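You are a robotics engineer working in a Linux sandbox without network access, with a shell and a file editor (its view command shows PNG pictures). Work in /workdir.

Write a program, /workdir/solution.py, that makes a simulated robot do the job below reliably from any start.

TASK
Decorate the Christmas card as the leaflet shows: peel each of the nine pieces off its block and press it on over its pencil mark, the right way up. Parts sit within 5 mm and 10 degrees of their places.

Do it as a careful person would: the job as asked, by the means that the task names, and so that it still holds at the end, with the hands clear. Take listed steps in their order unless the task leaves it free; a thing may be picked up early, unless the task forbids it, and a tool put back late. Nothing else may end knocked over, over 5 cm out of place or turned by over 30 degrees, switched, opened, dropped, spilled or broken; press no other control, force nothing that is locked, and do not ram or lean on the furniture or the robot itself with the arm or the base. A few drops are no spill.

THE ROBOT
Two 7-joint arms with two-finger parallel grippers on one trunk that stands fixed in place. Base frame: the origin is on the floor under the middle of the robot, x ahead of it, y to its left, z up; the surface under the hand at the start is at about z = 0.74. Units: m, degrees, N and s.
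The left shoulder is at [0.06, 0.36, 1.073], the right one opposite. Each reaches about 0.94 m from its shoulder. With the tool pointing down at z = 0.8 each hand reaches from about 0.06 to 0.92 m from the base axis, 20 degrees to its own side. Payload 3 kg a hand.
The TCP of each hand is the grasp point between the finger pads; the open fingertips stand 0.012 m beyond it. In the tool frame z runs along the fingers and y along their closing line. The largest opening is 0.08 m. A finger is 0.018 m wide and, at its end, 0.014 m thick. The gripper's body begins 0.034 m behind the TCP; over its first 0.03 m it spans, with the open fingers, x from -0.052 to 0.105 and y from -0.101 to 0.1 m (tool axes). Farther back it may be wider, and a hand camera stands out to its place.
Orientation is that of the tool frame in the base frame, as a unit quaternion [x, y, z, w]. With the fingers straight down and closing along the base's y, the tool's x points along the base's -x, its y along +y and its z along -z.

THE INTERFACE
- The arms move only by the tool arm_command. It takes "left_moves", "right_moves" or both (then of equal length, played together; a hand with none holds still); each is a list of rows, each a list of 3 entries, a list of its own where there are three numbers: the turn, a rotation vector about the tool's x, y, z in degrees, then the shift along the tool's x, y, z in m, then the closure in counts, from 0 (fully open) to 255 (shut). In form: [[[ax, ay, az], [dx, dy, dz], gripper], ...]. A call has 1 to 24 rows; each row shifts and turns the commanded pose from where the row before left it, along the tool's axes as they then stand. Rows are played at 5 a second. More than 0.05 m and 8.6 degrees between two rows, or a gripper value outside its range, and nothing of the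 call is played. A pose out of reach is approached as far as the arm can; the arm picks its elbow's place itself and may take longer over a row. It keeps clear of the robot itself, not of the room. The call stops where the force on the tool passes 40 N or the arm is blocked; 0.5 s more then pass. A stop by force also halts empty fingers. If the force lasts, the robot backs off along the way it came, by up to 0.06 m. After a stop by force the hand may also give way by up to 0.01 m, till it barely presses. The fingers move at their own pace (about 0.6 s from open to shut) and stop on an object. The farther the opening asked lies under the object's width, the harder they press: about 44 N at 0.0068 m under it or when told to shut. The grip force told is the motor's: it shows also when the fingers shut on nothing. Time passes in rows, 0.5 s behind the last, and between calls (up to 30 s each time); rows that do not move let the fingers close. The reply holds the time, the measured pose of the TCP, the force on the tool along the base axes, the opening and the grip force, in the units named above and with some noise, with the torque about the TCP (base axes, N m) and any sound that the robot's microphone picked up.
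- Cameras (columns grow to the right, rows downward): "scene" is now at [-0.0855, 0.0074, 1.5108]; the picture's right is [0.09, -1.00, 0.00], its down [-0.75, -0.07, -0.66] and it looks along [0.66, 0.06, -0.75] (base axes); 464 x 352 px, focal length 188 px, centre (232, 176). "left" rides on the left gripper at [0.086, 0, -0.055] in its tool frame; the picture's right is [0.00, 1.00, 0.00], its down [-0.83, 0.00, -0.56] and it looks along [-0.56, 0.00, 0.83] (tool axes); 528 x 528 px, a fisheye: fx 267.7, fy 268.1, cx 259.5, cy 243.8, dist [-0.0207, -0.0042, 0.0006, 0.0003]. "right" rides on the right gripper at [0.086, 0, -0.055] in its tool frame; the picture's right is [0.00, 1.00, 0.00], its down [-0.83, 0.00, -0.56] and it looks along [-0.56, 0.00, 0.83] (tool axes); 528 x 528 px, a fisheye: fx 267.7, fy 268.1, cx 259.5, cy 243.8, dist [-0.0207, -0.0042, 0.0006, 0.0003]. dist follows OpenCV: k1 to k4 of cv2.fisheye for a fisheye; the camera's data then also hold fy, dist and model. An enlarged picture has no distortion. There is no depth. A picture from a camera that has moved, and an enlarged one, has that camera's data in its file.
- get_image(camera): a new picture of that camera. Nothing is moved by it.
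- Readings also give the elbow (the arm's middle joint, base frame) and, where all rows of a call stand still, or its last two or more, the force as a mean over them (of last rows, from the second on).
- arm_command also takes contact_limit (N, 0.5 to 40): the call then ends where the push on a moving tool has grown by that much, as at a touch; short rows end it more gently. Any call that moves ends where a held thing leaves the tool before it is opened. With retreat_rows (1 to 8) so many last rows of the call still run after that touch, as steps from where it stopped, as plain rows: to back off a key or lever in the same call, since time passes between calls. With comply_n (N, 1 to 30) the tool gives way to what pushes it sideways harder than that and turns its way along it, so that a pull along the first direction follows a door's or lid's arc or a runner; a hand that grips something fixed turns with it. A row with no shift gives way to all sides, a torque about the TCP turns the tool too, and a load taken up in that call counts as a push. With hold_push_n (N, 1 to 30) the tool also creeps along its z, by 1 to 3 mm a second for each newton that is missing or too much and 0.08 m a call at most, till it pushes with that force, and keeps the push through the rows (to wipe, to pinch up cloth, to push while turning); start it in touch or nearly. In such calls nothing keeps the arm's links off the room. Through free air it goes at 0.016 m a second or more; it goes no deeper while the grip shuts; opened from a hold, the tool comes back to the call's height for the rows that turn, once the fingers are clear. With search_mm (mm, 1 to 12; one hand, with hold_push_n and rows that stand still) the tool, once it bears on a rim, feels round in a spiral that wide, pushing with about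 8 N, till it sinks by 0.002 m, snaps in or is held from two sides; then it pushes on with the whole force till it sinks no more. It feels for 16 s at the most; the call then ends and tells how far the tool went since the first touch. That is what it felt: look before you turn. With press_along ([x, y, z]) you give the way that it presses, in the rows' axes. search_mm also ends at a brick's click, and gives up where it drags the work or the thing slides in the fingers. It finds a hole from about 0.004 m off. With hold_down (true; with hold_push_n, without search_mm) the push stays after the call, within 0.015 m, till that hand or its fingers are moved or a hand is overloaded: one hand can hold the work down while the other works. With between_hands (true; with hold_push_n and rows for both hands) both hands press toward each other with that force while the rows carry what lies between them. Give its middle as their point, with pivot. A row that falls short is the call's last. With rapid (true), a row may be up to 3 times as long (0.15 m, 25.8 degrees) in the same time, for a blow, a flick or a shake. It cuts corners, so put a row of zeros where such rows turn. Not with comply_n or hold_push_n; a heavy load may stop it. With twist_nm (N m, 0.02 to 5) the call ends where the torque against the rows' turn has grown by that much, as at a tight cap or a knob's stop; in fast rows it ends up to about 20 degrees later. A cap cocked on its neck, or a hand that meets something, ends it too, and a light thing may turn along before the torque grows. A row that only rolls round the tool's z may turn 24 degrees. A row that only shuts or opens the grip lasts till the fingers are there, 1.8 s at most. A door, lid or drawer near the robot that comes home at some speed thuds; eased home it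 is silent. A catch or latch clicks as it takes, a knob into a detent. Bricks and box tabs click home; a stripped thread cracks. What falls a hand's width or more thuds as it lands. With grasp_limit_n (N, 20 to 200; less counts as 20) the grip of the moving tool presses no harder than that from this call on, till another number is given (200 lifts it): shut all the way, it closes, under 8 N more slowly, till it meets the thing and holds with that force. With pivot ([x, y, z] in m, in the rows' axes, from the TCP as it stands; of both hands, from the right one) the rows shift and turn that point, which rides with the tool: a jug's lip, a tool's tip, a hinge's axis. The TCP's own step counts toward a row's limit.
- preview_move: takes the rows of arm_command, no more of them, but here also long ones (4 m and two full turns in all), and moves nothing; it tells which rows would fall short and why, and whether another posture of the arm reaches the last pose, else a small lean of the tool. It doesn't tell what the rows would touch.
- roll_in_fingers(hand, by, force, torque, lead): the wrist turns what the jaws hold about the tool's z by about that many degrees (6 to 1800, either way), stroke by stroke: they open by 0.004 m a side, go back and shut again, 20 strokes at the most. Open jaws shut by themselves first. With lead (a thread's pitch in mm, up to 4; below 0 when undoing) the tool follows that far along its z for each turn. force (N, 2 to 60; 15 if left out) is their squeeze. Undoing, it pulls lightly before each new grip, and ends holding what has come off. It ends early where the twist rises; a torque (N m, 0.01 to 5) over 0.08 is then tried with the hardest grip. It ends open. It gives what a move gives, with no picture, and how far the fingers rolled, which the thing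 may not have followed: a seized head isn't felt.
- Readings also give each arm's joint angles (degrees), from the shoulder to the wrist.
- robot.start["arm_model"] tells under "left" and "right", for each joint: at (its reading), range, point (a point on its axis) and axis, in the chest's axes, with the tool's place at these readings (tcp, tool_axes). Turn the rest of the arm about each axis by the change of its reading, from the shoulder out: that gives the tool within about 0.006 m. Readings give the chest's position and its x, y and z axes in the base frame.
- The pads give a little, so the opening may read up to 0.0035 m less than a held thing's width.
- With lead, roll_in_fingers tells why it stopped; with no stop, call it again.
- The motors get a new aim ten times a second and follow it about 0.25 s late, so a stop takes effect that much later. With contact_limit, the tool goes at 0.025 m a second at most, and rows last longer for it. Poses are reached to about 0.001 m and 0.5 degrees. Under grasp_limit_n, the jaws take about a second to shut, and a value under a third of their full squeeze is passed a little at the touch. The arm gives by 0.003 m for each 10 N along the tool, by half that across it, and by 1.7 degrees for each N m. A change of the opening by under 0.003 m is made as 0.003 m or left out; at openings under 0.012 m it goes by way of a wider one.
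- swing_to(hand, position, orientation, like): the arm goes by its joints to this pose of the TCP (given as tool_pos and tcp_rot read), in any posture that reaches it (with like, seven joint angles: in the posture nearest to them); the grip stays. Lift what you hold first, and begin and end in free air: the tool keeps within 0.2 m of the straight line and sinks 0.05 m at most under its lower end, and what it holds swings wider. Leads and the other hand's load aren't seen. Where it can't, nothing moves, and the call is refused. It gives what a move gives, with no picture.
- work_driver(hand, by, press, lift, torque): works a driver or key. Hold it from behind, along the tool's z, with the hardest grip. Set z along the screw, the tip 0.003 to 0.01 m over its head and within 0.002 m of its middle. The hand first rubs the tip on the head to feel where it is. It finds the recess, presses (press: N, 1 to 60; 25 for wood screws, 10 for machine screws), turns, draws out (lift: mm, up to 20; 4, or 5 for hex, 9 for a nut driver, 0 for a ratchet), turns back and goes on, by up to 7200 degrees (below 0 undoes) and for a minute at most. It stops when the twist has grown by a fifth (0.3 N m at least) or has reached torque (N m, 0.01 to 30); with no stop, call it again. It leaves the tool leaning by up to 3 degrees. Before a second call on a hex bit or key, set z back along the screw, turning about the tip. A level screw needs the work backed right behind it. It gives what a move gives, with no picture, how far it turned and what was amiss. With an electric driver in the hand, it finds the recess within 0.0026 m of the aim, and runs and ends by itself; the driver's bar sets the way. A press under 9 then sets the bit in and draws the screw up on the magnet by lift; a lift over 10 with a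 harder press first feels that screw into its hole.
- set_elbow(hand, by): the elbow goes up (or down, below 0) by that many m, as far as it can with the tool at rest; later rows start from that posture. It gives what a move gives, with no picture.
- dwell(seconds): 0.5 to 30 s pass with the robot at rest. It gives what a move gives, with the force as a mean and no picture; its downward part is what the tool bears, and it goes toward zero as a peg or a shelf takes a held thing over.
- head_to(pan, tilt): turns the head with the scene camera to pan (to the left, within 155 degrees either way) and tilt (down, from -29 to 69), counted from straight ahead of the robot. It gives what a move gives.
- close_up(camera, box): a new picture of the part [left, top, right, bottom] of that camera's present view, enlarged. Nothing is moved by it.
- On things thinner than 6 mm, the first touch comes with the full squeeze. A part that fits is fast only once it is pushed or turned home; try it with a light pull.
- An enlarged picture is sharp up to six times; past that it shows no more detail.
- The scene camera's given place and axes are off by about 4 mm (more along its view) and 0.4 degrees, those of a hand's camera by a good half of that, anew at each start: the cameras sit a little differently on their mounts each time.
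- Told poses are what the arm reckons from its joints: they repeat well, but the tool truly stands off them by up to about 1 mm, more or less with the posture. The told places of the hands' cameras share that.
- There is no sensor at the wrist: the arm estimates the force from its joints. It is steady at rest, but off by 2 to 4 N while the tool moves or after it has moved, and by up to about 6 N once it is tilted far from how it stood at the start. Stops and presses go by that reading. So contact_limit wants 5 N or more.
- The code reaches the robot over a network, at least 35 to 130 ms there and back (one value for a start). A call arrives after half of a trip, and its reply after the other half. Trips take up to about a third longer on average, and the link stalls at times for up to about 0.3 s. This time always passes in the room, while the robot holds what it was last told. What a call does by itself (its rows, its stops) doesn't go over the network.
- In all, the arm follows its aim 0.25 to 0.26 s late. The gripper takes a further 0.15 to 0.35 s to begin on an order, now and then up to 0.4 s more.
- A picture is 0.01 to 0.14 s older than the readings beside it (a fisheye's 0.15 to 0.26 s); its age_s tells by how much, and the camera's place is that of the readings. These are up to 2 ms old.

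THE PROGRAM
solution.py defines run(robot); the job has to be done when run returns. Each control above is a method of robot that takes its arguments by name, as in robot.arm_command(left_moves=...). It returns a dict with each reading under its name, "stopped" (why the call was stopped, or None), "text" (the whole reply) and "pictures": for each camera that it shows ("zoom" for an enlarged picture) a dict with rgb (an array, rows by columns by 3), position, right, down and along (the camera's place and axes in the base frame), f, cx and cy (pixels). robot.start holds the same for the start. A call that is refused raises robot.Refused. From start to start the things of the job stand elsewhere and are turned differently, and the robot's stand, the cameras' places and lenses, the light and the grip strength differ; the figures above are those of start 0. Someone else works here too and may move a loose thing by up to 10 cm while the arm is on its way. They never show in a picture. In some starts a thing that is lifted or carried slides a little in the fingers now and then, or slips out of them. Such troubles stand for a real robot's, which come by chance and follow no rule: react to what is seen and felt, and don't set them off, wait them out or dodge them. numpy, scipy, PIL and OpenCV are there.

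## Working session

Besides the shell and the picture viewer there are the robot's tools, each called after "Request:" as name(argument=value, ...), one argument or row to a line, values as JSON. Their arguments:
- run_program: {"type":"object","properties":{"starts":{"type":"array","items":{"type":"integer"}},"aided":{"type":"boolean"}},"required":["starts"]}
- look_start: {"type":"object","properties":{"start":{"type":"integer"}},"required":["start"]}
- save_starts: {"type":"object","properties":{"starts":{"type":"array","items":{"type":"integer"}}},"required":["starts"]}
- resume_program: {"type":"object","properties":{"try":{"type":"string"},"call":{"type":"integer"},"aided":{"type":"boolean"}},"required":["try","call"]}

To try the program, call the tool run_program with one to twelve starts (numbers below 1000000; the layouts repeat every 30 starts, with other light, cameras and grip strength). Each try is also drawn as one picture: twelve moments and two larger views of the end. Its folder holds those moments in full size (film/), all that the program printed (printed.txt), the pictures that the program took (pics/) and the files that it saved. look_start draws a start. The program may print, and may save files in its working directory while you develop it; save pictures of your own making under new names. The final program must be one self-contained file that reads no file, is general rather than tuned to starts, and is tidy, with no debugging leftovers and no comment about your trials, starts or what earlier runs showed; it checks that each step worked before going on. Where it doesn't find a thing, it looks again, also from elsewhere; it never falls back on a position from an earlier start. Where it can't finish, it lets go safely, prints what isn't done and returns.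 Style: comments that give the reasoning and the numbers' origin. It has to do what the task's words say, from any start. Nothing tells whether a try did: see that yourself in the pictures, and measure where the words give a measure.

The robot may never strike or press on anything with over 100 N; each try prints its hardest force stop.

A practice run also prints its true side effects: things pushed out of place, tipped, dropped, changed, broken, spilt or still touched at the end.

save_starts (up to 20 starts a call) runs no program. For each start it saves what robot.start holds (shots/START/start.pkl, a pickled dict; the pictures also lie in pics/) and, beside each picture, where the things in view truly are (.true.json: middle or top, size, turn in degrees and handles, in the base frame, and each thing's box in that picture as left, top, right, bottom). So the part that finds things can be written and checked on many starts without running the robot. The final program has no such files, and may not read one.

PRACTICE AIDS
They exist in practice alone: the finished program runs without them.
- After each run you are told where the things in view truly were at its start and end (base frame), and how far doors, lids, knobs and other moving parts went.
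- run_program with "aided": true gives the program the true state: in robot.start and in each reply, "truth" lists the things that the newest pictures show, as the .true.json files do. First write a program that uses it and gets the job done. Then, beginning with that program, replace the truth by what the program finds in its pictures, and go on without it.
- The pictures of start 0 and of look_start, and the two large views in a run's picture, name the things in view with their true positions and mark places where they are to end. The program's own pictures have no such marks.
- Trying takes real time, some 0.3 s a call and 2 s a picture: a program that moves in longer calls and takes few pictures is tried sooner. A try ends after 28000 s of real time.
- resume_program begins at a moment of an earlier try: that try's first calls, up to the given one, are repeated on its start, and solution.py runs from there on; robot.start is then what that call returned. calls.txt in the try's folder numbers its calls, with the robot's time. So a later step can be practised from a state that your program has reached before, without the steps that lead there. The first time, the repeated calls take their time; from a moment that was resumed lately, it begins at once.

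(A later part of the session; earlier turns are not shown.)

```bash
cd /workdir && cat src/e_job.py
```

```text
# ---------------------------------------------------------------- the job

class Job:
    def __init__(self, robot):
        self.robot = robot
        self.hands = [Hand(robot, "right"), Hand(robot, "left")]
        self.card, self.card_seen, self.pieces = TABLE, False, []

    # Moving and looking

    def play(self, path, **options):
        """Plays a path while the other hand makes room. False if a force or a slip stopped it."""
        paths = [path] + [self.way_to_park(hand) for hand in self.hands
                          if hand is not path.hand and distance(hand.pose, self.parking(hand)) > 30 * MM]
        count = max(len(each.rows) for each in paths)
        for each in paths:
            each.hold(count - len(each.rows))
        for first in range(0, count, 24):
            moves = {each.hand.name + "_moves": each.rows[first:first + 24] for each in paths}
            reply = self.robot.arm_command(**moves, **options)
            for each in paths:
                each.hand.read(reply)
            if reply["stopped"]:
                return False
        path.hand.closure = path.closure
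        return True

    def parking(self, hand):
        """Over the board's end; not close to the shoulder, where the elbow would swing out toward the wall."""
        return np.array([max(self.card[0], 0.52), self.card[1] + 0.3 * hand.side, self.card[2] + 0.1, hand.pose[3]])

    def way_to_park(self, hand):
        return Path(hand).rise(self.card[2] + CLEAR).to(self.parking(hand))

    def travel(self, hand, pose, opening):
        """Goes to a pose at or over the clear height and lets the arm settle, as a picture is 0.2 s old.
        Fingers that hold a piece stay shut; empty ones are freed of the grip limit, which slows them."""
        path = Path(hand).rise(self.card[2] + CLEAR)
        if hand.holding:
            return self.play(path.to(pose, CARRY_STEP).hold())
        return self.play(path.to(pose, opening=opening).hold(), grasp_limit_n=200)

    def look_at(self, hand, spot, height, yaw):
        """A picture from that high over a spot. The camera looks ahead, so it stands a little short of it."""
        pose = compose(np.append(spot[:2], [self.card[2], yaw]),
                       [CAMERA[0] - 0.2 * height, 0, height + CAMERA[2] - TIP, 0])
        pose[:2] = hand.shoulder + (pose[:2] - hand.shoulder) * min(1, REACH / distance(pose, hand.shoulder))
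        self.travel(hand, pose, WIDE)
        return hand.picture()

    def let_go(self, hand):
        """Lowers whatever is still held till it touches, and opens."""
        if hand.holding:
            self.play(Path(hand).height(self.card[2] + BOARD_TOP - 3 * MM, 5 * MM), contact_limit=6)
            self.play(Path(hand).hold(opening=hand.opening + RELEASE))

    # The card

    def card_guesses(self, hand):
        """Where the card may be: as last seen or as the first pictures show, then as the head sees it."""
        def spotted(pictures):
            spots = [spot_card(Picture(data), at_height(TABLE, self.card[2]), TABLE_HALF) for data in pictures]
            return [pose for pose, score in sorted(spots, key=lambda spot: -spot[1]) if score > ROUGH_MATCH]
        yield from [self.card] if self.card_seen else spotted(self.robot.start["pictures"].values())
        for pan in (0, 30, -30):
            self.play(self.way_to_park(hand))
            self.robot.head_to(pan=pan, tilt=50)
            yield from spotted([self.robot.get_image(camera="scene")["pictures"]["scene"]])

    def find_card(self, hand):
        """Finds the card afresh and gives the picture of it. Its height is kept from the first time."""
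        for guess in self.card_guesses(hand):
            picture = self.look_at(hand, guess, HIGH, 0)
            card = fit_card(picture, spot_card(picture, guess, 0.22)[0], free_height=not self.pieces)
            if card is not None:
                self.card, self.card_seen = at_height(card, self.card[2] if self.card_seen else card[2]), True
                return picture
        raise Trouble("the card is nowhere to be seen")

    def follow_card(self, picture):
        """Takes the card's pose from a picture near it. False if it is not about where it was."""
        card = fit_card(picture, self.card)
        if card is not None:
            self.card = card
        return card is not None

    def feel_card(self, hand):
        """Sets the hand's height scale by touching the bare card, till two touches agree."""
        self.travel(hand, np.append(self.card[:3] + [0, 0, CLEAR], 0), 30 * MM)
        touches = []
        while len(touches) < 2 or abs(touches[-1] - touches[-2]) > 0.5 * MM:
            if len(touches) == 5 or self.play(Path(hand).height(self.card[2] - 15 * MM, 2 * MM), contact_limit=6):
                raise Trouble(f"the {hand.name} hand does not feel the card")
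            touches.append(hand.pose[2])
            self.play(Path(hand).height(hand.pose[2] + 3 * MM))
        error = np.mean(touches[-2:]) - self.card[2]
        hand.tip, hand.pose = hand.tip + error, hand.pose - [0, 0, error, 0]

    def calibrate(self, hand):
        """Fits the hand's height, its camera's mount and its white to the card; gives the pictures used."""
        for _ in range(3):
            pictures = [self.find_card(hand)]
            self.feel_card(hand)
            pictures += [self.look_at(hand, self.card, LOW, hand.outward / 2),
                         self.look_at(hand, self.card, WHOLE_CARD, hand.outward)]
            views = [(picture, fit_card(picture, self.card, free_height=True)) for picture in pictures]
            if any(card is None for _, card in views):
                continue
            mount, card, miss = fit_mount(views, self.card[2])
            if miss < 0.5 * MM:     # pictures of a card at rest fit to 0.2 mm
                rgb, seen = Picture(pictures[-1].data, WIDE, mount).top_view(card, CARD_HALF, MM)
                white = np.median(rgb[seen], axis=0)
                self.card, hand.mount, hand.white = card, mount, white / white.mean()
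                return [Picture(picture.data, WIDE, hand.mount, hand.white) for picture in pictures]
        raise Trouble(f"the {hand.name} camera's pictures of the card do not agree")

    # Finding the pieces

    def others(self, piece):
        return [(other, compose(self.card, other.place)) for other in self.pieces
                if other is not piece and other.place is not None]

    def floor(self, points, piece):
        """The height of whatever is under these points, this piece apart."""
        local = np.abs(to_local(self.card, points))
        on_card = np.all(local < CARD_HALF + BORDER, axis=-1)
        levels = [(BLOCK_TOP, np.all(local < PLINTH_HALF, axis=-1)), (0, on_card),
                  (STOP_TOP, np.all(np.abs(local - STOP_MIDDLE) < STOP_HALF, axis=-1) & ~on_card)]
        levels += [(BLOCK_TOP, inside(each.pad, compose(self.card, each.block), points))
                   for each in self.pieces if each.block is not None]
        levels += [(other.place[2] + other.kind.height * MM, inside(other.outline, pose, points))
                   for other, pose in self.others(piece)]
        return self.card[2] + np.max([np.where(under, height, BOARD_TOP) for height, under in levels], axis=0)

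    def seat(self, piece, pose):
        """Height and slopes of the piece's underside: it settles with its middle as low as the floor lets it.
        Of the ways it may rest, this is the one nearest to the height of the pose."""
        seats = []
        for sole in piece.soles:
            planes = np.column_stack([np.ones(len(sole)), sole / MM])
            floor = self.floor(to_base(pose, sole), piece) / MM
            seats.append(optimize.linprog([1, 0, 0], -planes, -floor, bounds=[(None, None), (-1, 1), (-1, 1)]).x)
        height, *slope = min(seats, key=lambda seat: round(abs(seat[0] - pose[2] / MM), 1))
        return height * MM, np.array(slope)

    def end_of_board(self, hand):
        return compose(self.card, [0, BOARD_END * hand.side, BLOCK_TOP, 0])

    def scan(self, piece, picture, spot, reach):
        """The best match round a spot at any turn. A piece that may have fallen is tried at every level."""
        levels = [BLOCK_TOP, (BLOCK_TOP + BOARD_TOP) / 2, BOARD_TOP] if piece.tried else [BLOCK_TOP]
        return best_of(piece.find(picture, np.append(spot[:2], self.card[2:] + [level, way]), reach, 90,
                                  self.others(piece)) for level in levels for way in piece.ways)

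    def sight(self, piece):
        """Looks straight down where the piece should be and notes where it is. Gives the picture, or None."""
        picture = self.look_at(piece.hand, compose(self.card, piece.place), LOW, piece.usual_yaw())
        on_card = np.all(np.abs(piece.place[:2]) < CARD_HALF)
        if on_card and not self.follow_card(picture):
            return None
        expected = compose(self.card, piece.place)
        pose, score = piece.find(picture, expected, 10 * MM, 15, self.others(piece))
        if score < SURE_MATCH:
            pose, score = best_of([(pose, score), self.scan(piece, picture, expected, 60 * MM)])
        if score < MATCH:
            return None
        if not on_card and piece.block is not None and distance(pose, expected) > 5 * MM:
            self.find_card(piece.hand)      # it may be the whole board that has moved
        height, piece.slope = self.seat(piece, pose) if piece.tried else (self.card[2] + BLOCK_TOP, np.zeros(2))
        piece.place = relative(self.card, picture.at_height(pose, height))
        if not piece.tried:
            piece.block = piece.place
        return picture

    def locate(self, piece):
        """Finds a piece where it should be, else where the board has gone, else anywhere on the board.
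        Gives the picture of it, or None."""
        picture = self.sight(piece)
        if picture is None:
            self.find_card(piece.hand)
            picture = self.sight(piece)
        spots = [compose(self.card, piece.place), self.end_of_board(piece.hand), self.card]
        while picture is None and spots:
            spot = spots.pop(0)
            pose, score = self.scan(piece, self.look_at(piece.hand, spot, HIGH, piece.hand.outward), spot, 0.16)
            if score > ROUGH_MATCH:
                piece.place = relative(self.card, pose)
                picture = self.sight(piece)
        if picture is None:
            piece.place = None
        return picture

    def survey(self):
        """Finds every piece on its block, gives it to the hand on that side and learns its print."""
        for shift in (0, -60 * MM, 60 * MM):
            missing = [piece for piece in self.pieces if piece.block is None]
            if not missing:
                return
            views = {hand: self.look_at(hand, self.end_of_board(hand) + [shift, 0, 0, 0], HIGH, hand.outward)
                     for hand in self.hands[::-1]}
            for piece in missing:
                found = {hand: self.scan(piece, view, self.end_of_board(hand), 0.14) for hand, view in views.items()}
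                piece.hand = max(found, key=lambda hand: found[hand][1])
                pose, score = found[piece.hand]
                piece.place = relative(self.card, pose) if score > ROUGH_MATCH else None
            for piece in sorted(missing, key=lambda piece: (piece.hand.side, abs(piece.usual_yaw()) < 45)):
                picture = None if piece.place is None else self.locate(piece)
                if picture is not None and not piece.kind.paint:
                    piece.learn(picture, compose(self.card, piece.place))

    # Putting a piece on. A grip is the hand's pose in the piece's frame.

    def grip_options(self, piece):
        """Each way to take the piece as it lies: a price, the grip, the opening before it and the piece's width.

        On its block the usual grip is free. A piece that fell may lean on an edge or lie close to something,
        and then the floor keeps the fingers from getting down beside it. A price of 1 is a millimetre of that.
        """
        hand, rest = piece.hand, compose(self.card, piece.place)
        floor = self.floor(to_base(rest, grid(90 * MM, MM)), piece) - rest[2]
        rise, halfway = piece.kind.tip_rise * MM, rest[3] - piece.place[3] / 2
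        for grip, contacts, width, price in piece.holds():
            # The wrist has to reach both the piece and its mark.
            off_middle = wrap(halfway + grip[3] - hand.mid_yaw)
            grip[3] = hand.mid_yaw + off_middle - halfway
            price += max(0, abs(off_middle) + abs(piece.place[3]) / 2 - 90) / 5
            pose, edges = compose(piece.place, grip), contacts @ piece.slope
            # Squeezed across a lean of over 10 degrees, a piece rolls over and its glue meets a finger.
            price += (np.ptp(edges) / width / 0.08) ** 2
            price += sum(distance(pose, old) < 6 * MM and abs(wrap(pose[3] - old[3], 180)) < 20 for old in piece.tried)
            for play in (14, 8, 4):
                opening, wanted = width + play * MM, edges.min() + rise
                # Staying over all that lies between them, the fingers cannot shut on a block.
                highest = sample(floor, MM, under_fingers(grip, opening)[..., :2]).max()
                tips = max(wanted, highest + min(rise, 0.5 * MM))
                if opening <= WIDE:
                    yield (price + (14 - play) / 20 + ((tips - wanted) / MM) ** 2,
                           at_height(grip, tips), edges.min(), opening, width)

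    def pick(self, piece):
        """Takes the piece by its edges and gives the grip."""
        hand = piece.hand
        _, grip, low_edge, opening, width = min(self.grip_options(piece), key=lambda option: option[0])
        piece.tried.append(compose(piece.place, grip))
        target = compose(self.card, piece.tried[-1])
        self.travel(hand, at_height(target, self.card[2] + CLEAR), opening)
        self.play(Path(hand).to(at_height(target, hand.pose[2] - 4 * MM)).to(target, 5 * MM), contact_limit=8)
        if distance(hand.pose, target) > 3 * MM or hand.pose[2] > target[2] + 2.5 * MM:
            raise Missed
        for _ in range(3):      # a light squeeze takes a moment to build up
            self.play(Path(hand).hold(opening=0), grasp_limit_n=GRIP)
            if hand.holding:
                break
        # A good grip reads within 1.5 mm of the width, or up to 7 mm less where the piece turns to fit it.
        if not (hand.holding and -7 * MM < hand.opening - width < 3 * MM):
            self.play(Path(hand).hold(opening=opening))
            raise Missed
        piece.pressed = False
        if piece.round:     # it has no way up, so the hand may turn to where there is room
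            grip = compose(np.array([0, 0, 0, piece.usual_yaw() - grip[3]]), grip)
        return grip - [0, 0, low_edge, 0]

    def goal(self, piece):
        return compose(self.card, piece.mark + [0, piece.kind.bias[0] * MM, 0, piece.kind.bias[1]])

    def route(self, piece, grip, hover):
        """The way that peels the piece off and takes it over its mark.

        It stays low, so that a piece that slips lands face up and close by. The twig travels end first over
        the large cone's block: broadside it would roll into a gap where no finger gets at its edges.
        """
        hand, over_mark = piece.hand, compose(self.goal(piece), grip) + hover
        path = Path(hand).height(hand.pose[2] + 4 * MM, 2 * MM).height(over_mark[2], 8 * MM)
        cone = self.pieces[LEAFLET.index(LARGE_CONE)].block
        if piece.kind is TWIG and cone is not None and distance(piece.place, piece.block) < 10 * MM:
            for y in (piece.place[1], CARD_HALF[1] * hand.side):
                path.to(compose(compose(self.card, [cone[0], y, 0, hand.outward]), grip) + hover, CARRY_STEP)
        return path.to(over_mark, CARRY_STEP).hold()

    def carry(self, piece, grip):
        """Brings the piece over its mark and gives the picture there."""
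        hand, start, hover = piece.hand, piece.hand.pose, [0, 0, CLEAR + np.ptp(piece.rim @ piece.slope), 0]
        self.play(self.route(piece, grip, hover))
        for _ in range(3):
            if not hand.holding:
                # A slip shows only once the fingers have closed some way, about 60 mm farther on.
                share = max(0, 1 - 60 * MM / max(distance(hand.pose, start), MM))
                piece.place = piece.place + np.append(share * relative(self.card, hand.pose)[:2]
                                                      - share * relative(self.card, start)[:2], [0, 0])
                raise Missed
            picture = hand.picture()
            if self.follow_card(picture) and distance(hand.pose, compose(self.goal(piece), grip)) < 10 * MM:
                return picture
            self.find_card(hand)
            self.travel(hand, compose(self.goal(piece), grip) + hover, 0)
        raise Trouble(f"the {piece.kind.name} cannot be brought over its mark")

    def true_grip(self, piece, grip, picture):
        """The grip as the picture shows it, for a piece may slide in the fingers. A jewel is too dark
        there to measure, but the fingers centre it."""
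        if piece.round:
            return grip
        expected = compose(piece.hand.pose, relative(grip, np.zeros(4)))
        pose, score = piece.find(picture, expected, 12 * MM, 15)
        if score < SURE_MATCH:
            # A print's size tells how high it hangs; the bow's colour does not.
            pose, score = best_of(piece.find(picture, expected + [0, 0, rise * MM, 0], 20 * MM, 70)
                                  for rise in ((0, -4, 4, 8) if piece.learnt else (0,)))
        if score < (MATCH if piece.learnt else ROUGH_MATCH):    # the fingers hide much of the bow
            return grip
        if abs(pose[2] - expected[2]) < 2.5 * MM:
            pose = picture.at_height(pose, expected[2])
        return np.append(to_local(pose, piece.hand.pose), [grip[2], grip[3] + expected[3] - pose[3]])

    def set_down(self, piece, grip):
        """Puts the piece on its mark, pushes it so that the glue takes, eases off and lets go.
        After an unusual grip a neighbour may be in the fingers' way; then they let go just above it."""
        hand, target = piece.hand, compose(self.goal(piece), grip)
        piece.place = relative(self.card, self.goal(piece))
        path = Path(hand).to(target + [0, 0, 8 * MM, 0], 9 * MM)
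        under = self.floor(under_fingers(target, hand.opening), piece).max()
        if under > target[2] + MM:
            path.height(under + 0.5 * MM, 4.5 * MM)
        else:
            path.to(target, 4.5 * MM).height(target[2] - 3 * MM).hold().to(target)
        self.play(path.hold(opening=hand.opening + RELEASE))

    def press(self, piece):
        """Presses the piece on with the shut fingertips, deeper till the force is there."""
        hand = piece.hand
        spot = compose(compose(self.card, piece.place), [piece.kind.grip_up * MM, 0, piece.kind.height * MM, 0])
        spot[3] = hand.pose[3]
        self.travel(hand, at_height(spot, self.card[2] + CLEAR), 0)
        path = Path(hand).to(spot + [0, 0, 4 * MM, 0], 5 * MM).height(spot[2] - PRESS_DEPTH, 4.6 * MM)
        for _ in range(3):
            self.play(path.hold(2))
            piece.pressed = hand.push > PRESS_FORCE
            if piece.pressed:
                return
            path = Path(hand).height(hand.pose[2] - 2 * MM)

    def move(self, piece):
        """One try at bringing the piece to its mark; the next look tells how it went."""
        try:
            grip = self.pick(piece)
            picture = self.carry(piece, grip)
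            self.set_down(piece, self.true_grip(piece, grip, picture))
        except Missed:
            pass
        self.let_go(piece.hand)

    def put_on(self, piece):
        """Works on a piece till it is seen pressed on at its mark, wherever it may fall in between."""
        for _ in range(ATTEMPTS):
            if piece.place is None or not self.locate(piece) or piece.done():
                return
            if piece.in_place():
                self.press(piece)
            else:
                self.move(piece)

    def inspect(self):
        """Looks at the whole card, and works again on any piece that seems to have been disturbed."""
        hand = self.hand_at_card()
        picture = self.look_at(hand, self.card, WHOLE_CARD, hand.outward)
        if not self.follow_card(picture):
            picture = self.find_card(hand)
        for piece, expected in [(piece, compose(self.card, piece.place)) for piece in self.pieces if piece.done()]:
            pose, score = piece.find(picture, expected, 6 * MM, 6)
            if score < MATCH or distance(pose, expected) > 2.5 * MM or abs(pose[3] - expected[3]) > 4:
                piece.pressed = False
                self.put_on(piece)

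    # The whole

    def hand_at_card(self):
        return min(self.hands, key=lambda hand: distance(hand.pose, self.card))

    def decorate(self):
        marks = None
        for attempt, hand in enumerate(self.hands * 2):
            if marks is None or attempt < len(self.hands):
                pictures = self.calibrate(hand)
                marks = marks or read_marks(pictures, self.card)
        if marks is None:
            raise Trouble("the pencil marks cannot be read")
        self.pieces = [Piece(kind, *mark) for kind, mark in zip(LEAFLET, marks)]
        self.survey()
        for piece in self.pieces:
            self.put_on(piece)
        self.inspect()

    def leave(self):
        """Puts down whatever is still held and takes both hands clear."""
        for hand in self.hands:
            self.let_go(hand)
        self.play(self.way_to_park(self.hand_at_card()))


def run(robot):
    job = Job(robot)
    try:
        job.decorate()
    except (Trouble, robot.Refused) as trouble:
        print("Cannot go on:", trouble)
    job.leave()
    undone = [piece.kind for piece in job.pieces if not piece.done()] if job.pieces else LEAFLET
    print("Not done: " + ", ".join(kind.name for kind in undone) if undone else "All nine pieces are on their marks.")
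```

```bash
cd /workdir && cat dev.py exp_drop.py exp_twig.py sh.sh rep.py; ls runs | tail -30
```

```text
# ---------------- development logging
import pickle as _pk, time as _tm
_LOG=[]; _F=open('log.txt','w'); _S={'t':0,'last':None,'truth':None}
def _p(*a):
    print(f"{_S['t']:6.1f}",*a,file=_F,flush=True)
def _f(p,card=None):
    if p is None: return 'None'
    p=np.array(p,float)
    if card is not None: p=relative(card,p)
    return '('+' '.join(f'{v:.1f}' for v in p*[1e3,1e3,1e3,1][:len(p)])+')'
class _Robot:
    def __init__(s,r): s._r=r
    def __getattr__(s,n):
        a=getattr(s._r,n)
        if n=='arm_command':
            def f(**k):
                r=a(**k); _S['t']=r['clock']; _S['last']=r; return r
            return f
        if n=='get_image':
            def f(**k):
                r=a(**k); p=dict(r['pictures'][k['camera']]); p['rgb']=cv2.imencode('.png',p['rgb'])[1]
                _S['truth']=r.get('truth')
                _LOG.append(dict(hand=k['camera'],pic=p,truth=r.get('truth'),t=_S['t'],last={k:v for k,v in (_S['last'] or {}).items() if k not in('pictures','truth')}))
                return r
            return f
        return a
def _wrap(cls,name,after,before=None):
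    g=getattr(cls,name)
    def f(s,*a,**k):
        if before: before(s,*a,**k)
        t0=_tm.process_time()
        try: r=g(s,*a,**k)
        except Missed: _p('!! MISSED',name,a[0].kind.name,_f(a[0].place)); raise
        _S['dt']=_tm.process_time()-t0
        if after: after(s,r,*a,**k)
        return r
    setattr(cls,name,f)
def _play(s,r,path,**k):
    h=path.hand; L=_S['last']; _S['job']=s
    _p('   play',h.name[0],len(path.rows),_f(h.pose,s.card),'err',_f(h.pose-path.pose),'F',L[h.name+'_force'],'w',round(h.opening*1e3,1),L[h.name+'_finger_force'],k or '',('STOP '+L['stopped'][:90]) if L['stopped'] else '','elb',round((L['right_elbow'][1]-s.card[1]),2),[l[:120] for l in L['text'].split('\n') if not l.startswith(('clock','left','right','chest','head','stopped','truth'))] or '')
_wrap(Job,'play',_play)
def _find(s,r,picture,around,reach,swing,avoid=()):
    c=_S['job'].card; tr=''
    ts=[t for t in (_S['truth'] or []) if t['name'].endswith(s.kind.name)]
    if ts:
        t=min(ts,key=lambda t:distance(t['centre'],r[0])); tp=np.array([*t['centre'][:2],t['foot_top_z'][0],t['yaw']+90])
        tr='TRUE '+_f(tp,c)+f" tilt {t['tilt']}"
    _p('  find',s.kind.name,f'#{len(_LOG)-1}',round(reach*1e3),swing,'->',_f(r[0],c),round(r[1],2),f"{_S['dt']:.2f}s",tr)
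_wrap(Piece,'find',_find)
_wrap(Job,'follow_card',lambda s,r,p:_p('  follow',f'#{len(_LOG)-1}',r,_f(s.card)))
_wrap(Job,'find_card',lambda s,r,h:_p('find_card',h.name,_f(s.card)))
_wrap(Job,'calibrate',lambda s,r,h:_p('CALIB',h.name,_f(s.card),'tip',round(h.tip*1e3,1),'mount',(h.mount[:3]*1e3).round(1),np.degrees(h.mount[3:]).round(2),h.white.round(2)))
_go=Job.grip_options
def _opts(s,p):
    o=list(_go(s,p)); r=min(o,key=lambda w:w[0])
    _p(' grip',_f(r[1]),'at',_f(compose(p.place,r[1])),'open',round(r[3]*1e3,1),'width',round(r[4]*1e3,1),'price',round(r[0],1),'slope',np.degrees(np.arctan(p.slope)).round())
    return o
Job.grip_options=_opts
for _n in ('pick','carry','set_down'): _wrap(Job,_n,None)
_wrap(Job,'true_grip',lambda s,r,p,g,pic:_p(' true_grip',_f(r-g)))
_wrap(Job,'sight',lambda s,r,p:r is None and _p('!! NOT SIGHTED',p.kind.name))
_wrap(Job,'put_on',lambda s,r,p:_p('RESULT',p.kind.name,p.done(),_f(p.place,p.mark) if p.place is not None else None),lambda s,p:_p('== ',p.kind.name,_f(p.place),_f(p.mark)))
_wrap(Job,'inspect',None,lambda s:_p('== inspect'))
_run=run
def run(robot):
    try: _run(_Robot(robot))
    finally:
        _p('END'); _pk.dump(_LOG,open('log.pkl','wb'))

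# ---------------- experiment: let each piece fall once on its way
_carry=Job.carry; _dropped=[]
def _drop(self,piece,grip):
    global CARRY_STEP
    if piece in _dropped: return _carry(self,piece,grip)
    _dropped.append(piece)
    rng=np.random.default_rng(int(abs(self.card[0]*1e7+self.card[1]*1e8))+len(_dropped))
    hand=piece.hand; start=hand.pose
    CARRY_STEP=rng.uniform(24,35)*MM; path=self.route(piece,grip,[0,0,CLEAR,0]); CARRY_STEP=35*MM
    far=[i for i,r in enumerate(path.rows) if np.hypot(*r[1][:2])>8*MM]
    k=int(rng.choice(far))-1; c=int(round(255*(1-(hand.opening+12*MM)/WIDE)))
    path.rows=path.rows[:k+3]
    for r in path.rows[k:]: r[2]=c
    path.rows+=[[[0,0,0],[0,0,0],c]]*2; path.closure=c
    self.play(path)
    share=max(0,1-45*MM/max(distance(hand.pose,start),MM))
    piece.place=piece.place+np.append(share*(relative(self.card,hand.pose)-relative(self.card,start))[:2],[0,0])
    _p('!! DROP',piece.kind.name,_f(piece.place)); raise Missed
Job.carry=_drop

# ---------------- experiment: let one piece fall again and again along its real route
def _decorate(self):
    marks=None
    for hand in self.hands:
        pictures=self.calibrate(hand); marks=marks or read_marks(pictures,self.card)
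    self.pieces=[Piece(kind,*mark) for kind,mark in zip(LEAFLET,marks)]; self.survey()
    rng=np.random.default_rng(int(abs(self.card[0]*1e7+self.card[1]*1e8)))
    piece=self.pieces[0]; hand=piece.hand; cone=self.pieces[2].block
    for n in range(8):
        if not self.locate(piece): return
        try: grip=self.pick(piece)
        except Missed: return
        y=rng.uniform(0.065,0.2); a=-90
        at=compose(compose(self.card,[cone[0],y,CLEAR,a]),grip)
        path=Path(hand).height(hand.pose[2]+4*MM,2*MM).height(at[2],8*MM).to(at+[0,0.035+0.032,0,0],CARRY_STEP).hold()
        path.to(at+[0,0.032,0,0],CARRY_STEP+MM).to(at-[0,0.003,0,0],CARRY_STEP+MM,opening=hand.opening+12*MM).hold(2)
        self.play(path); piece.place=np.array([cone[0],y,0,a]); piece.tried=[]
        _p('!! DROP',piece.kind.name,_f(piece.place)); k=0
        while True:
            if not self.locate(piece): _p('OUTCOME lost',_f(first)); return
            if k==0: first=piece.place
            if piece.in_place(): _p('OUTCOME',k,a,_f(first)); break
            if k==6: _p('OUTCOME stuck',a,_f(first),_f(piece.place)); return
            self.move(piece); k+=1
Job.decorate=_decorate
show () 
{ 
    awk -v n="$2" -v k="${3:-1}" '$0 ~ "==  "n {c++} c==k {print} c==k && /RESULT/ {exit}' runs/$1/log.txt | sed -e "s/{'grasp_limit_n': \(.*\)}/G\1/; s/{'contact_limit': .}//; s/STOP stopped in row.*hand): the \(.\{12\}\).*elb/STOP \1/; s/ elb .*//; s/err ([^)]*)//" | cut -c1-170
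}
lastdrop () { awk '/!! DROP/ {buf=""} {buf=buf"\n"$0} END {print buf}' runs/$1/log.txt | grep -v "60 90\|160 90\|follow" | sed -e "s/{'grasp_limit_n': \(.*\)}/G\1/; s/{'contact_limit': .}//; s/STOP stopped in row.*hand): the \(.\{12\}\).*elb/STOP \1/; s/ elb .*//; s/err ([^)]*)//" | cut -c1-170 | head -${2:-14}; }
import sys,re,glob
for d in sorted(sum((glob.glob(f'runs/{a}_start*') for a in sys.argv[1:]),[]),key=lambda d:(d[:8],int(d.split('start')[1]))):
    L=open(d+'/log.txt').read().split('\n'); cur=None; out=[]; picks=0; res=[]
    for l in L:
        if '==  ' in l: cur=l.split('==  ')[1].split(' (')[0]; picks=0; ev=[]
        if '  grip (' in l: picks+=1; 
        if cur and ('!!' in l): ev.append(l.split('!!')[1].split('(')[0].strip().replace(cur,'').strip())
        if cur and 'true_grip' in l:
            v=[float(x) for x in l.split('(')[1].rstrip(')').split()]
            if abs(v[0])>1.5 or abs(v[1])>1.5 or abs(v[3])>3: ev.append(f'slide{v}')
        if 'RESULT' in l:
            m=re.search(r'(True|False) (.*)',l); v=[float(x) for x in m[2].strip('()').split()] if m[2]!='None' else [99]*4
            res.append((v[0]**2+v[1]**2)**.5)
            if picks!=1 or ev or m[1]!='True' or res[-1]>2.8: out.append(f'{cur}: picks {picks} {ev} {m[1]} {m[2]}')
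    elb=[float(m[1]) for l in L for m in [re.search(r'elb (-?[\d.]+)',l)] if m]
    print(d,'elb',min(elb),'end',L[-2].split()[0],*['\n     '+o for o in out])
035_start2
035_start4
036_start0
036_start1
036_start2
036_start3
036_start4
036_start5
037_start40
037_start41
037_start42
037_start43
037_start44
037_start45
037_start46
037_start47
037_start48
037_start49
037_start50
037_start51
038_start27
038_start28
038_start29
038_start30
038_start31
038_start32
038_start33
038_start34
038_start35
038_start36
```

```bash
cd /workdir && . ./sh.sh; show 038_start36 "ribbon bow"; echo; show 038_start31 "ribbon bow"; python rep2.py 038 | grep -i bow
```

```text
 246.3 ==  ribbon bow (-100.4 180.0 -2.0 -10.3) (-37.8 35.9 0.0 0.0)
 248.4    play l 7 (-39.5 179.0 63.1 -0.2)  F [0.1, -0.5, 0.4] w 79.6 0.0 G200 
 248.4   find ribbon bow #46 10 15 -> (-100.6 180.6 -2.0 -10.4) 0.97 0.04s TRUE (-100.2 180.7 1.1 -10.2) tilt 0
 248.4  grip (3.0 0.0 5.0 -0.0) at (-97.7 180.1 3.0 -10.4) open 54.0 width 40.0 price 0.0 slope [0. 0.]
 249.9    play l 3 (-98.2 180.2 16.8 -10.1)  F [0.8, 0.7, 0.4] w 53.6 0.0 G200 
 251.1    play l 3 (-97.4 179.7 2.0 -10.6)  F [1.4, 0.8, 0.8] w 53.6 0.0  
 252.4    play l 1 (-97.5 179.2 2.2 -10.5)  F [0.7, 2.0, -0.2] w 39.2 16.1 G20 
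 254.8    play l 9 (-77.1 132.2 20.9 -7.1)  F [0.2, 1.4, 0.1] w 51.2 0.0  
 254.8 !! DROP ribbon bow (-98.2 174.9 -2.0 -10.4)
 255.9    play l 3 (-37.7 175.2 64.0 -0.4)  F [1.1, -0.7, -1.4] w 80.0 0.1 G200 
 255.9   find ribbon bow #47 10 15 -> (-94.4 177.7 -2.0 -10.6) 0.44 0.04s TRUE (-87.2 176.6 -7.9 -10.2) tilt 90
 255.9   find ribbon bow #47 60 90 -> (-94.2 178.0 -2.0 -11.2) 0.44 0.20s TRUE (-87.2 176.6 -7.9 -10.2) tilt 90
 255.9   find ribbon bow #47 60 90 -> (-81.4 175.0 -2.0 168.5) 0.48 0.20s TRUE (-87.2 176.6 -7.9 -10.2) tilt 90
 255.9   find ribbon bow #47 60 90 -> (-93.0 178.0 -6.5 -11.6) 0.43 0.19s TRUE (-87.2 176.6 -7.9 -10.2) tilt 90
 255.9   find ribbon bow #47 60 90 -> (-80.1 175.3 -6.5 168.9) 0.47 0.20s TRUE (-87.2 176.6 -7.9 -10.2) tilt 90
 255.9   find ribbon bow #47 60 90 -> (-91.3 178.5 -11.0 -11.0) 0.4 0.21s TRUE (-87.2 176.6 -7.9 -10.2) tilt 90
 255.9   find ribbon bow #47 60 90 -> (-78.5 175.7 -11.0 168.7) 0.44 0.20s TRUE (-87.2 176.6 -7.9 -10.2) tilt 90
 255.9 !! NOT SIGHTED ribbon bow
 259.2    play l 6 (46.3 -0.7 132.1 0.2)  F [0.1, 0.2, -0.5] w 80.0 0.0 G200 
 259.2 find_card left (609.8 -88.8 757.9 -0.1)
 261.4    play l 6 (-37.4 175.5 63.6 -0.3)  F [0.2, 0.2, 0.1] w 80.0 0.1 G200 
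 261.4   find ribbon bow #49 10 15 -> (-90.6 172.0 -2.0 5.0) 0.44 0.03s TRUE (-86.9 174.8 -7.9 -9.9) tilt 90
 261.4   find ribbon bow #49 60 90 -> (-94.2 176.0 -2.0 -10.9) 0.43 0.18s TRUE (-86.9 174.8 -7.9 -9.9) tilt 90
 261.4   find ribbon bow #49 60 90 -> (-81.4 173.0 -2.0 168.2) 0.48 0.18s TRUE (-86.9 174.8 -7.9 -9.9) tilt 90
 261.4   find ribbon bow #49 60 90 -> (-93.1 176.0 -6.5 -11.1) 0.44 0.17s TRUE (-86.9 174.8 -7.9 -9.9) tilt 90
 261.4   find ribbon bow #49 60 90 -> (-80.1 173.3 -6.5 169.0) 0.48 0.18s TRUE (-86.9 174.8 -7.9 -9.9) tilt 90
 261.4   find ribbon bow #49 60 90 -> (-92.0 176.0 -11.0 -11.4) 0.42 0.17s TRUE (-86.9 174.8 -7.9 -9.9) tilt 90
 261.4   find ribbon bow #49 60 90 -> (-79.1 173.3 -11.0 168.9) 0.47 0.17s TRUE (-86.9 174.8 -7.9 -9.9) tilt 90
 261.4 !! NOT SIGHTED ribbon bow
 265.6    play l 12 (-98.1 127.9 132.1 -89.5)  F [0.8, 1.3, -0.3] w 80.0 0.0 G200 
 265.6   find ribbon bow #50 160 90 -> (-55.4 56.2 -2.0 90.8) 0.35 0.79s TRUE (-86.9 174.8 -7.9 -9.9) tilt 90
 265.6   find ribbon bow #50 160 90 -> (-55.1 65.8 -2.0 -89.9) 0.29 0.77s TRUE (-86.9 174.8 -7.9 -9.9) tilt 90
 265.6   find ribbon bow #50 160 90 -> (-54.6 52.6 -6.5 90.5) 0.35 0.79s TRUE (-86.9 174.8 -7.9 -9.9) tilt 90
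 265.6   find ribbon bow #50 160 90 -> (-54.6 62.4 -6.5 -90.0) 0.29 0.79s TRUE (-86.9 174.8 -7.9 -9.9) tilt 90
 265.6   find ribbon bow #50 160 90 -> (-54.2 49.2 -11.0 90.7) 0.36 0.76s TRUE (-86.9 174.8 -7.9 -9.9) tilt 90
 265.6   find ribbon bow #50 160 90 -> (-54.4 58.9 -11.0 -90.0) 0.3 0.76s TRUE (-86.9 174.8 -7.9 -9.9) tilt 90
 271.9    play l 4 (0.6 134.1 132.5 -89.8)  F [0.0, 0.6, 0.3] w 80.0 0.1 G200 
 271.9   find ribbon bow #51 160 90 -> (-92.3 174.1 -2.0 -1.1) 0.49 0.80s TRUE (-86.9 174.8 -7.9 -9.9) tilt 90
 271.9   find ribbon bow #51 160 90 -> (-87.3 173.0 -2.0 146.3) 0.47 0.79s TRUE (-86.9 174.8 -7.9 -9.9) tilt 90
 271.9   find ribbon bow #51 160 90 -> (-94.2 173.3 -6.5 -0.6) 0.49 0.78s TRUE (-86.9 174.8 -7.9 -9.9) tilt 90
 271.9   find ribbon bow #51 160 90 -> (-89.2 172.0 -6.5 146.6) 0.46 0.75s TRUE (-86.9 174.8 -7.9 -9.9) tilt 90
 271.9   find ribbon bow #51 160 90 -> (-96.1 172.4 -11.0 -0.3) 0.49 0.77s TRUE (-86.9 174.8 -7.9 -9.9) tilt 90
 271.9   find ribbon bow #51 160 90 -> (-87.7 169.0 -11.0 -173.9) 0.39 0.75s TRUE (-86.9 174.8 -7.9 -9.9) tilt 90
 279.6    play l 12 (-36.8 172.2 63.4 -0.3)  F [1.7, -0.3, 1.3] w 80.0 0.0 G200 
 279.6   find ribbon bow #52 10 15 -> (-91.0 177.0 -11.0 -10.3) 0.4 0.04s TRUE (-86.9 174.8 -7.9 -9.9) tilt 90
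 279.6   find ribbon bow #52 60 90 -> (-93.9 176.4 -2.0 -11.5) 0.43 0.19s TRUE (-86.9 174.8 -7.9 -9.9) tilt 90
 279.6   find ribbon bow #52 60 90 -> (-81.2 173.5 -2.0 168.9) 0.46 0.19s TRUE (-86.9 174.8 -7.9 -9.9) tilt 90
 279.6   find ribbon bow #52 60 90 -> (-92.8 176.5 -6.5 -11.7) 0.43 0.19s TRUE (-86.9 174.8 -7.9 -9.9) tilt 90
 279.6   find ribbon bow #52 60 90 -> (-80.0 173.7 -6.5 168.9) 0.45 0.19s TRUE (-86.9 174.8 -7.9 -9.9) tilt 90
 279.6   find ribbon bow #52 60 90 -> (-91.2 176.5 -11.0 -11.1) 0.4 0.19s TRUE (-86.9 174.8 -7.9 -9.9) tilt 90
 279.6   find ribbon bow #52 60 90 -> (-78.4 173.8 -11.0 168.9) 0.44 0.20s TRUE (-86.9 174.8 -7.9 -9.9) tilt 90
 279.6 !! NOT SIGHTED ribbon bow
 283.9    play l 12 (0.9 -46.0 132.8 -89.9)  F [0.7, 1.0, 0.1] w 80.0 0.1 G200 
 283.9   find ribbon bow #53 160 90 -> (-70.1 -68.3 -2.0 92.4) 0.29 0.81s TRUE (-86.9 174.8 -7.9 -9.9) tilt 90
 283.9   find ribbon bow #53 160 90 -> (93.3 42.2 -2.0 176.2) 0.34 0.77s TRUE (-86.9 174.8 -7.9 -9.9) tilt 90
 283.9   find ribbon bow #53 160 90 -> (-72.0 -70.9 -6.5 91.6) 0.3 0.79s TRUE (-86.9 174.8 -7.9 -9.9) tilt 90
 283.9   find ribbon bow #53 160 90 -> (70.9 -70.3 -6.5 88.3) 0.27 0.78s TRUE (-86.9 174.8 -7.9 -9.9) tilt 90
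 283.9   find ribbon bow #53 160 90 -> (-74.2 -73.2 -11.0 91.9) 0.3 0.81s TRUE (-86.9 174.8 -7.9 -9.9) tilt 90
 283.9   find ribbon bow #53 160 90 -> (97.3 43.1 -11.0 176.4) 0.35 0.83s TRUE (-86.9 174.8 -7.9 -9.9) tilt 90
 283.9 RESULT ribbon bow False None

 228.3 ==  ribbon bow (-99.5 179.7 -2.0 -10.5) (-37.9 36.0 0.0 0.0)
 230.4    play l 7 (-39.5 179.9 62.6 -0.5)  F [-0.1, 0.4, 0.4] w 79.2 0.1 G200 
 230.4   find ribbon bow #45 10 15 -> (-97.4 179.4 -2.0 -10.7) 0.97 0.04s TRUE (-98.1 179.6 -2.0 -10.3) tilt 0
 230.4  grip (3.0 0.0 5.0 -0.0) at (-94.5 178.8 3.0 -10.7) open 54.0 width 40.0 price 0.0 slope [0. 0.]
 231.8    play l 3 (-95.2 178.1 16.4 -10.5)  F [-0.3, 0.1, 1.1] w 54.2 0.1 G200 
 232.9    play l 3 (-94.0 179.2 3.0 -10.5)  F [-1.4, 0.3, 1.4] w 54.2 0.1  
 234.2    play l 1 (-93.8 179.4 3.1 -10.5)  F [-1.0, 0.1, 0.7] w 39.1 17.8 G20 
 236.5    play l 9 (-77.0 137.8 20.8 -7.7)  F [-1.2, 0.9, 0.6] w 51.0 0.1  
 236.5 !! DROP ribbon bow (-97.4 179.4 -2.0 -10.7)
 237.7    play l 3 (-37.8 179.8 63.5 -0.0)  F [-1.0, 0.8, 0.1] w 80.0 0.0 G200 
 237.7   find ribbon bow #46 10 15 -> (-89.7 176.9 -2.0 -10.5) 0.44 0.03s TRUE (-84.1 175.5 -11.0 -10.3) tilt 90
 237.7   find ribbon bow #46 60 90 -> (-90.3 177.0 -2.0 -11.7) 0.47 0.20s TRUE (-84.1 175.5 -11.0 -10.3) tilt 90
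 237.7   find ribbon bow #46 60 90 -> (-77.4 174.3 -2.0 168.9) 0.49 0.19s TRUE (-84.1 175.5 -11.0 -10.3) tilt 90
 237.7   find ribbon bow #46 60 90 -> (-86.4 175.4 -6.5 0.0) 0.43 0.19s TRUE (-84.1 175.5 -11.0 -10.3) tilt 90
 237.7   find ribbon bow #46 60 90 -> (-75.8 174.1 -6.5 168.1) 0.47 0.20s TRUE (-84.1 175.5 -11.0 -10.3) tilt 90
 237.7   find ribbon bow #46 60 90 -> (-85.2 174.7 -11.0 0.0) 0.42 0.20s TRUE (-84.1 175.5 -11.0 -10.3) tilt 90
 237.7   find ribbon bow #46 60 90 -> (-74.7 173.3 -11.0 168.0) 0.44 0.21s TRUE (-84.1 175.5 -11.0 -10.3) tilt 90
 237.7 !! NOT SIGHTED ribbon bow
 240.9    play l 6 (44.8 -1.3 132.9 -0.6)  F [-1.6, -0.5, -0.3] w 80.0 0.1 G200 
 240.9 find_card left (611.1 60.6 761.0 0.0)
 243.0    play l 6 (-37.8 179.5 63.1 0.1)  F [-0.6, -0.2, 0.3] w 80.0 0.0 G200 
 243.0   find ribbon bow #48 10 15 -> (-93.0 175.7 -2.0 -10.4) 0.44 0.04s TRUE (-87.1 175.4 -11.0 -10.0) tilt 90
 243.0   find ribbon bow #48 60 90 -> (-89.6 172.8 -2.0 4.5) 0.45 0.20s TRUE (-87.1 175.4 -11.0 -10.0) tilt 90
 243.0   find ribbon bow #48 60 90 -> (-80.4 173.3 -2.0 168.9) 0.48 0.20s TRUE (-87.1 175.4 -11.0 -10.0) tilt 90
 243.0   find ribbon bow #48 60 90 -> (-92.1 175.5 -6.5 -11.6) 0.43 0.20s TRUE (-87.1 175.4 -11.0 -10.0) tilt 90
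 243.0   find ribbon bow #48 60 90 -> (-78.7 172.7 -6.5 168.0) 0.47 0.19s TRUE (-87.1 175.4 -11.0 -10.0) tilt 90
 243.0   find ribbon bow #48 60 90 -> (-92.1 160.3 -11.0 -4.4) 0.4 0.19s TRUE (-87.1 175.4 -11.0 -10.0) tilt 90
 243.0   find ribbon bow #48 60 90 -> (-77.7 172.4 -11.0 168.0) 0.44 0.19s TRUE (-87.1 175.4 -11.0 -10.0) tilt 90
 243.0 !! NOT SIGHTED ribbon bow
 247.2    play l 12 (-97.1 133.0 132.6 -90.0)  F [0.3, -0.2, -0.3] w 80.0 0.1 G200 
 247.2   find ribbon bow #49 160 90 -> (-90.8 42.6 -2.0 0.6) 0.32 0.80s TRUE (-87.1 175.4 -11.0 -10.0) tilt 90
 247.2   find ribbon bow #49 160 90 -> (-70.0 65.7 -2.0 -85.9) 0.29 0.79s TRUE (-87.1 175.4 -11.0 -10.0) tilt 90
 247.2   find ribbon bow #49 160 90 -> (-90.6 39.4 -6.5 1.0) 0.31 0.80s TRUE (-87.1 175.4 -11.0 -10.0) tilt 90
 247.2   find ribbon bow #49 160 90 -> (-69.8 62.2 -6.5 -85.9) 0.29 0.74s TRUE (-87.1 175.4 -11.0 -10.0) tilt 90
 247.2   find ribbon bow #49 160 90 -> (-90.4 35.6 -11.0 0.8) 0.31 0.71s TRUE (-87.1 175.4 -11.0 -10.0) tilt 90
 247.2   find ribbon bow #49 160 90 -> (-69.7 58.8 -11.0 -85.5) 0.3 0.77s TRUE (-87.1 175.4 -11.0 -10.0) tilt 90
 253.4    play l 4 (-0.2 133.9 132.7 -89.9)  F [-0.2, 0.4, 1.0] w 80.0 0.0 G200 
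 253.4   find ribbon bow #50 160 90 -> (-91.9 176.1 -2.0 -1.3) 0.53 0.79s TRUE (-87.1 175.4 -11.0 -10.0) tilt 90
 253.4   find ribbon bow #50 160 90 -> (-86.9 174.8 -2.0 146.5) 0.48 0.79s TRUE (-87.1 175.4 -11.0 -10.0) tilt 90
 253.4   find ribbon bow #50 160 90 -> (-93.9 175.2 -6.5 -1.3) 0.53 0.79s TRUE (-87.1 175.4 -11.0 -10.0) tilt 90
 253.4   find ribbon bow #50 160 90 -> (-88.8 173.8 -6.5 146.5) 0.46 0.72s TRUE (-87.1 175.4 -11.0 -10.0) tilt 90
 253.4   find ribbon bow #50 160 90 -> (-95.8 174.2 -11.0 -1.1) 0.53 0.77s TRUE (-87.1 175.4 -11.0 -10.0) tilt 90
 253.4   find ribbon bow #50 160 90 -> (-90.6 173.7 -11.0 147.0) 0.44 0.74s TRUE (-87.1 175.4 -11.0 -10.0) tilt 90
 261.0    play l 12 (-34.2 175.0 63.7 -0.0)  F [1.1, -0.6, 1.5] w 80.0 0.1 G200 
 261.0   find ribbon bow #51 10 15 -> (-91.8 176.3 -6.5 -11.0) 0.4 0.03s TRUE (-87.1 175.4 -11.0 -10.0) tilt 90
 261.0   find ribbon bow #51 60 90 -> (-92.9 176.4 -2.0 -11.3) 0.43 0.18s TRUE (-87.1 175.4 -11.0 -10.0) tilt 90
 261.0   find ribbon bow #51 60 90 -> (-80.1 173.9 -2.0 168.1) 0.45 0.18s TRUE (-87.1 175.4 -11.0 -10.0) tilt 90
 261.0   find ribbon bow #51 60 90 -> (-91.8 176.3 -6.5 -11.3) 0.41 0.17s TRUE (-87.1 175.4 -11.0 -10.0) tilt 90
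 261.0   find ribbon bow #51 60 90 -> (-79.1 173.9 -6.5 168.1) 0.43 0.18s TRUE (-87.1 175.4 -11.0 -10.0) tilt 90
 261.0   find ribbon bow #51 60 90 -> (-92.5 161.1 -11.0 -4.4) 0.39 0.18s TRUE (-87.1 175.4 -11.0 -10.0) tilt 90
 261.0   find ribbon bow #51 60 90 -> (-82.7 158.8 -11.0 159.1) 0.4 0.19s TRUE (-87.1 175.4 -11.0 -10.0) tilt 90
 261.0 !! NOT SIGHTED ribbon bow
 265.2    play l 12 (0.0 -46.2 133.0 -89.8)  F [-0.4, 0.8, -0.2] w 80.0 0.0 G200 
 265.2   find ribbon bow #52 160 90 -> (69.4 64.6 -2.0 -90.9) 0.19 0.73s TRUE (-87.1 175.4 -11.0 -10.0) tilt 90
 265.2   find ribbon bow #52 160 90 -> (93.3 43.1 -2.0 177.2) 0.35 0.77s TRUE (-87.1 175.4 -11.0 -10.0) tilt 90
 265.2   find ribbon bow #52 160 90 -> (71.1 64.9 -6.5 -90.3) 0.19 0.78s TRUE (-87.1 175.4 -11.0 -10.0) tilt 90
 265.2   find ribbon bow #52 160 90 -> (95.3 43.7 -6.5 177.7) 0.36 0.81s TRUE (-87.1 175.4 -11.0 -10.0) tilt 90
 265.2   find ribbon bow #52 160 90 -> (-40.1 -59.5 -11.0 -87.4) 0.19 0.81s TRUE (-87.1 175.4 -11.0 -10.0) tilt 90
 265.2   find ribbon bow #52 160 90 -> (97.3 43.9 -11.0 177.8) 0.36 0.78s TRUE (-87.1 175.4 -11.0 -10.0) tilt 90
 265.2 RESULT ribbon bow False None
     ribbon bow | fell -92.5 166.5 -12.8 -9.8 tilt 31 | picks 2  | True (-2.6 -0.1 0.0 0.1)
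     ribbon bow | fell -65.6 100.0 -14.9 -4.1 tilt 26 | picks 3  | True (-0.1 -1.0 0.0 -2.6)
runs/038_start31 Not done: ribbon bow, red jewel
     ribbon bow | fell -84.1 175.5 -11.0 -10.3 tilt 90 | picks 1 unseen unseen unseen | False None
     ribbon bow | fell -68.8 105.8 -15.5 -5.1 tilt 18 | picks 2  | True (1.0 -1.3 0.0 2.6)
     ribbon bow | fell -86.6 160.2 -11.8 -10.1 tilt 25 | picks 3  | True (1.0 -0.8 0.0 -2.2)
runs/038_start36 Not done: ribbon bow
     ribbon bow | fell -87.2 176.6 -7.9 -10.2 tilt 90 | picks 1 unseen unseen unseen | False None
```

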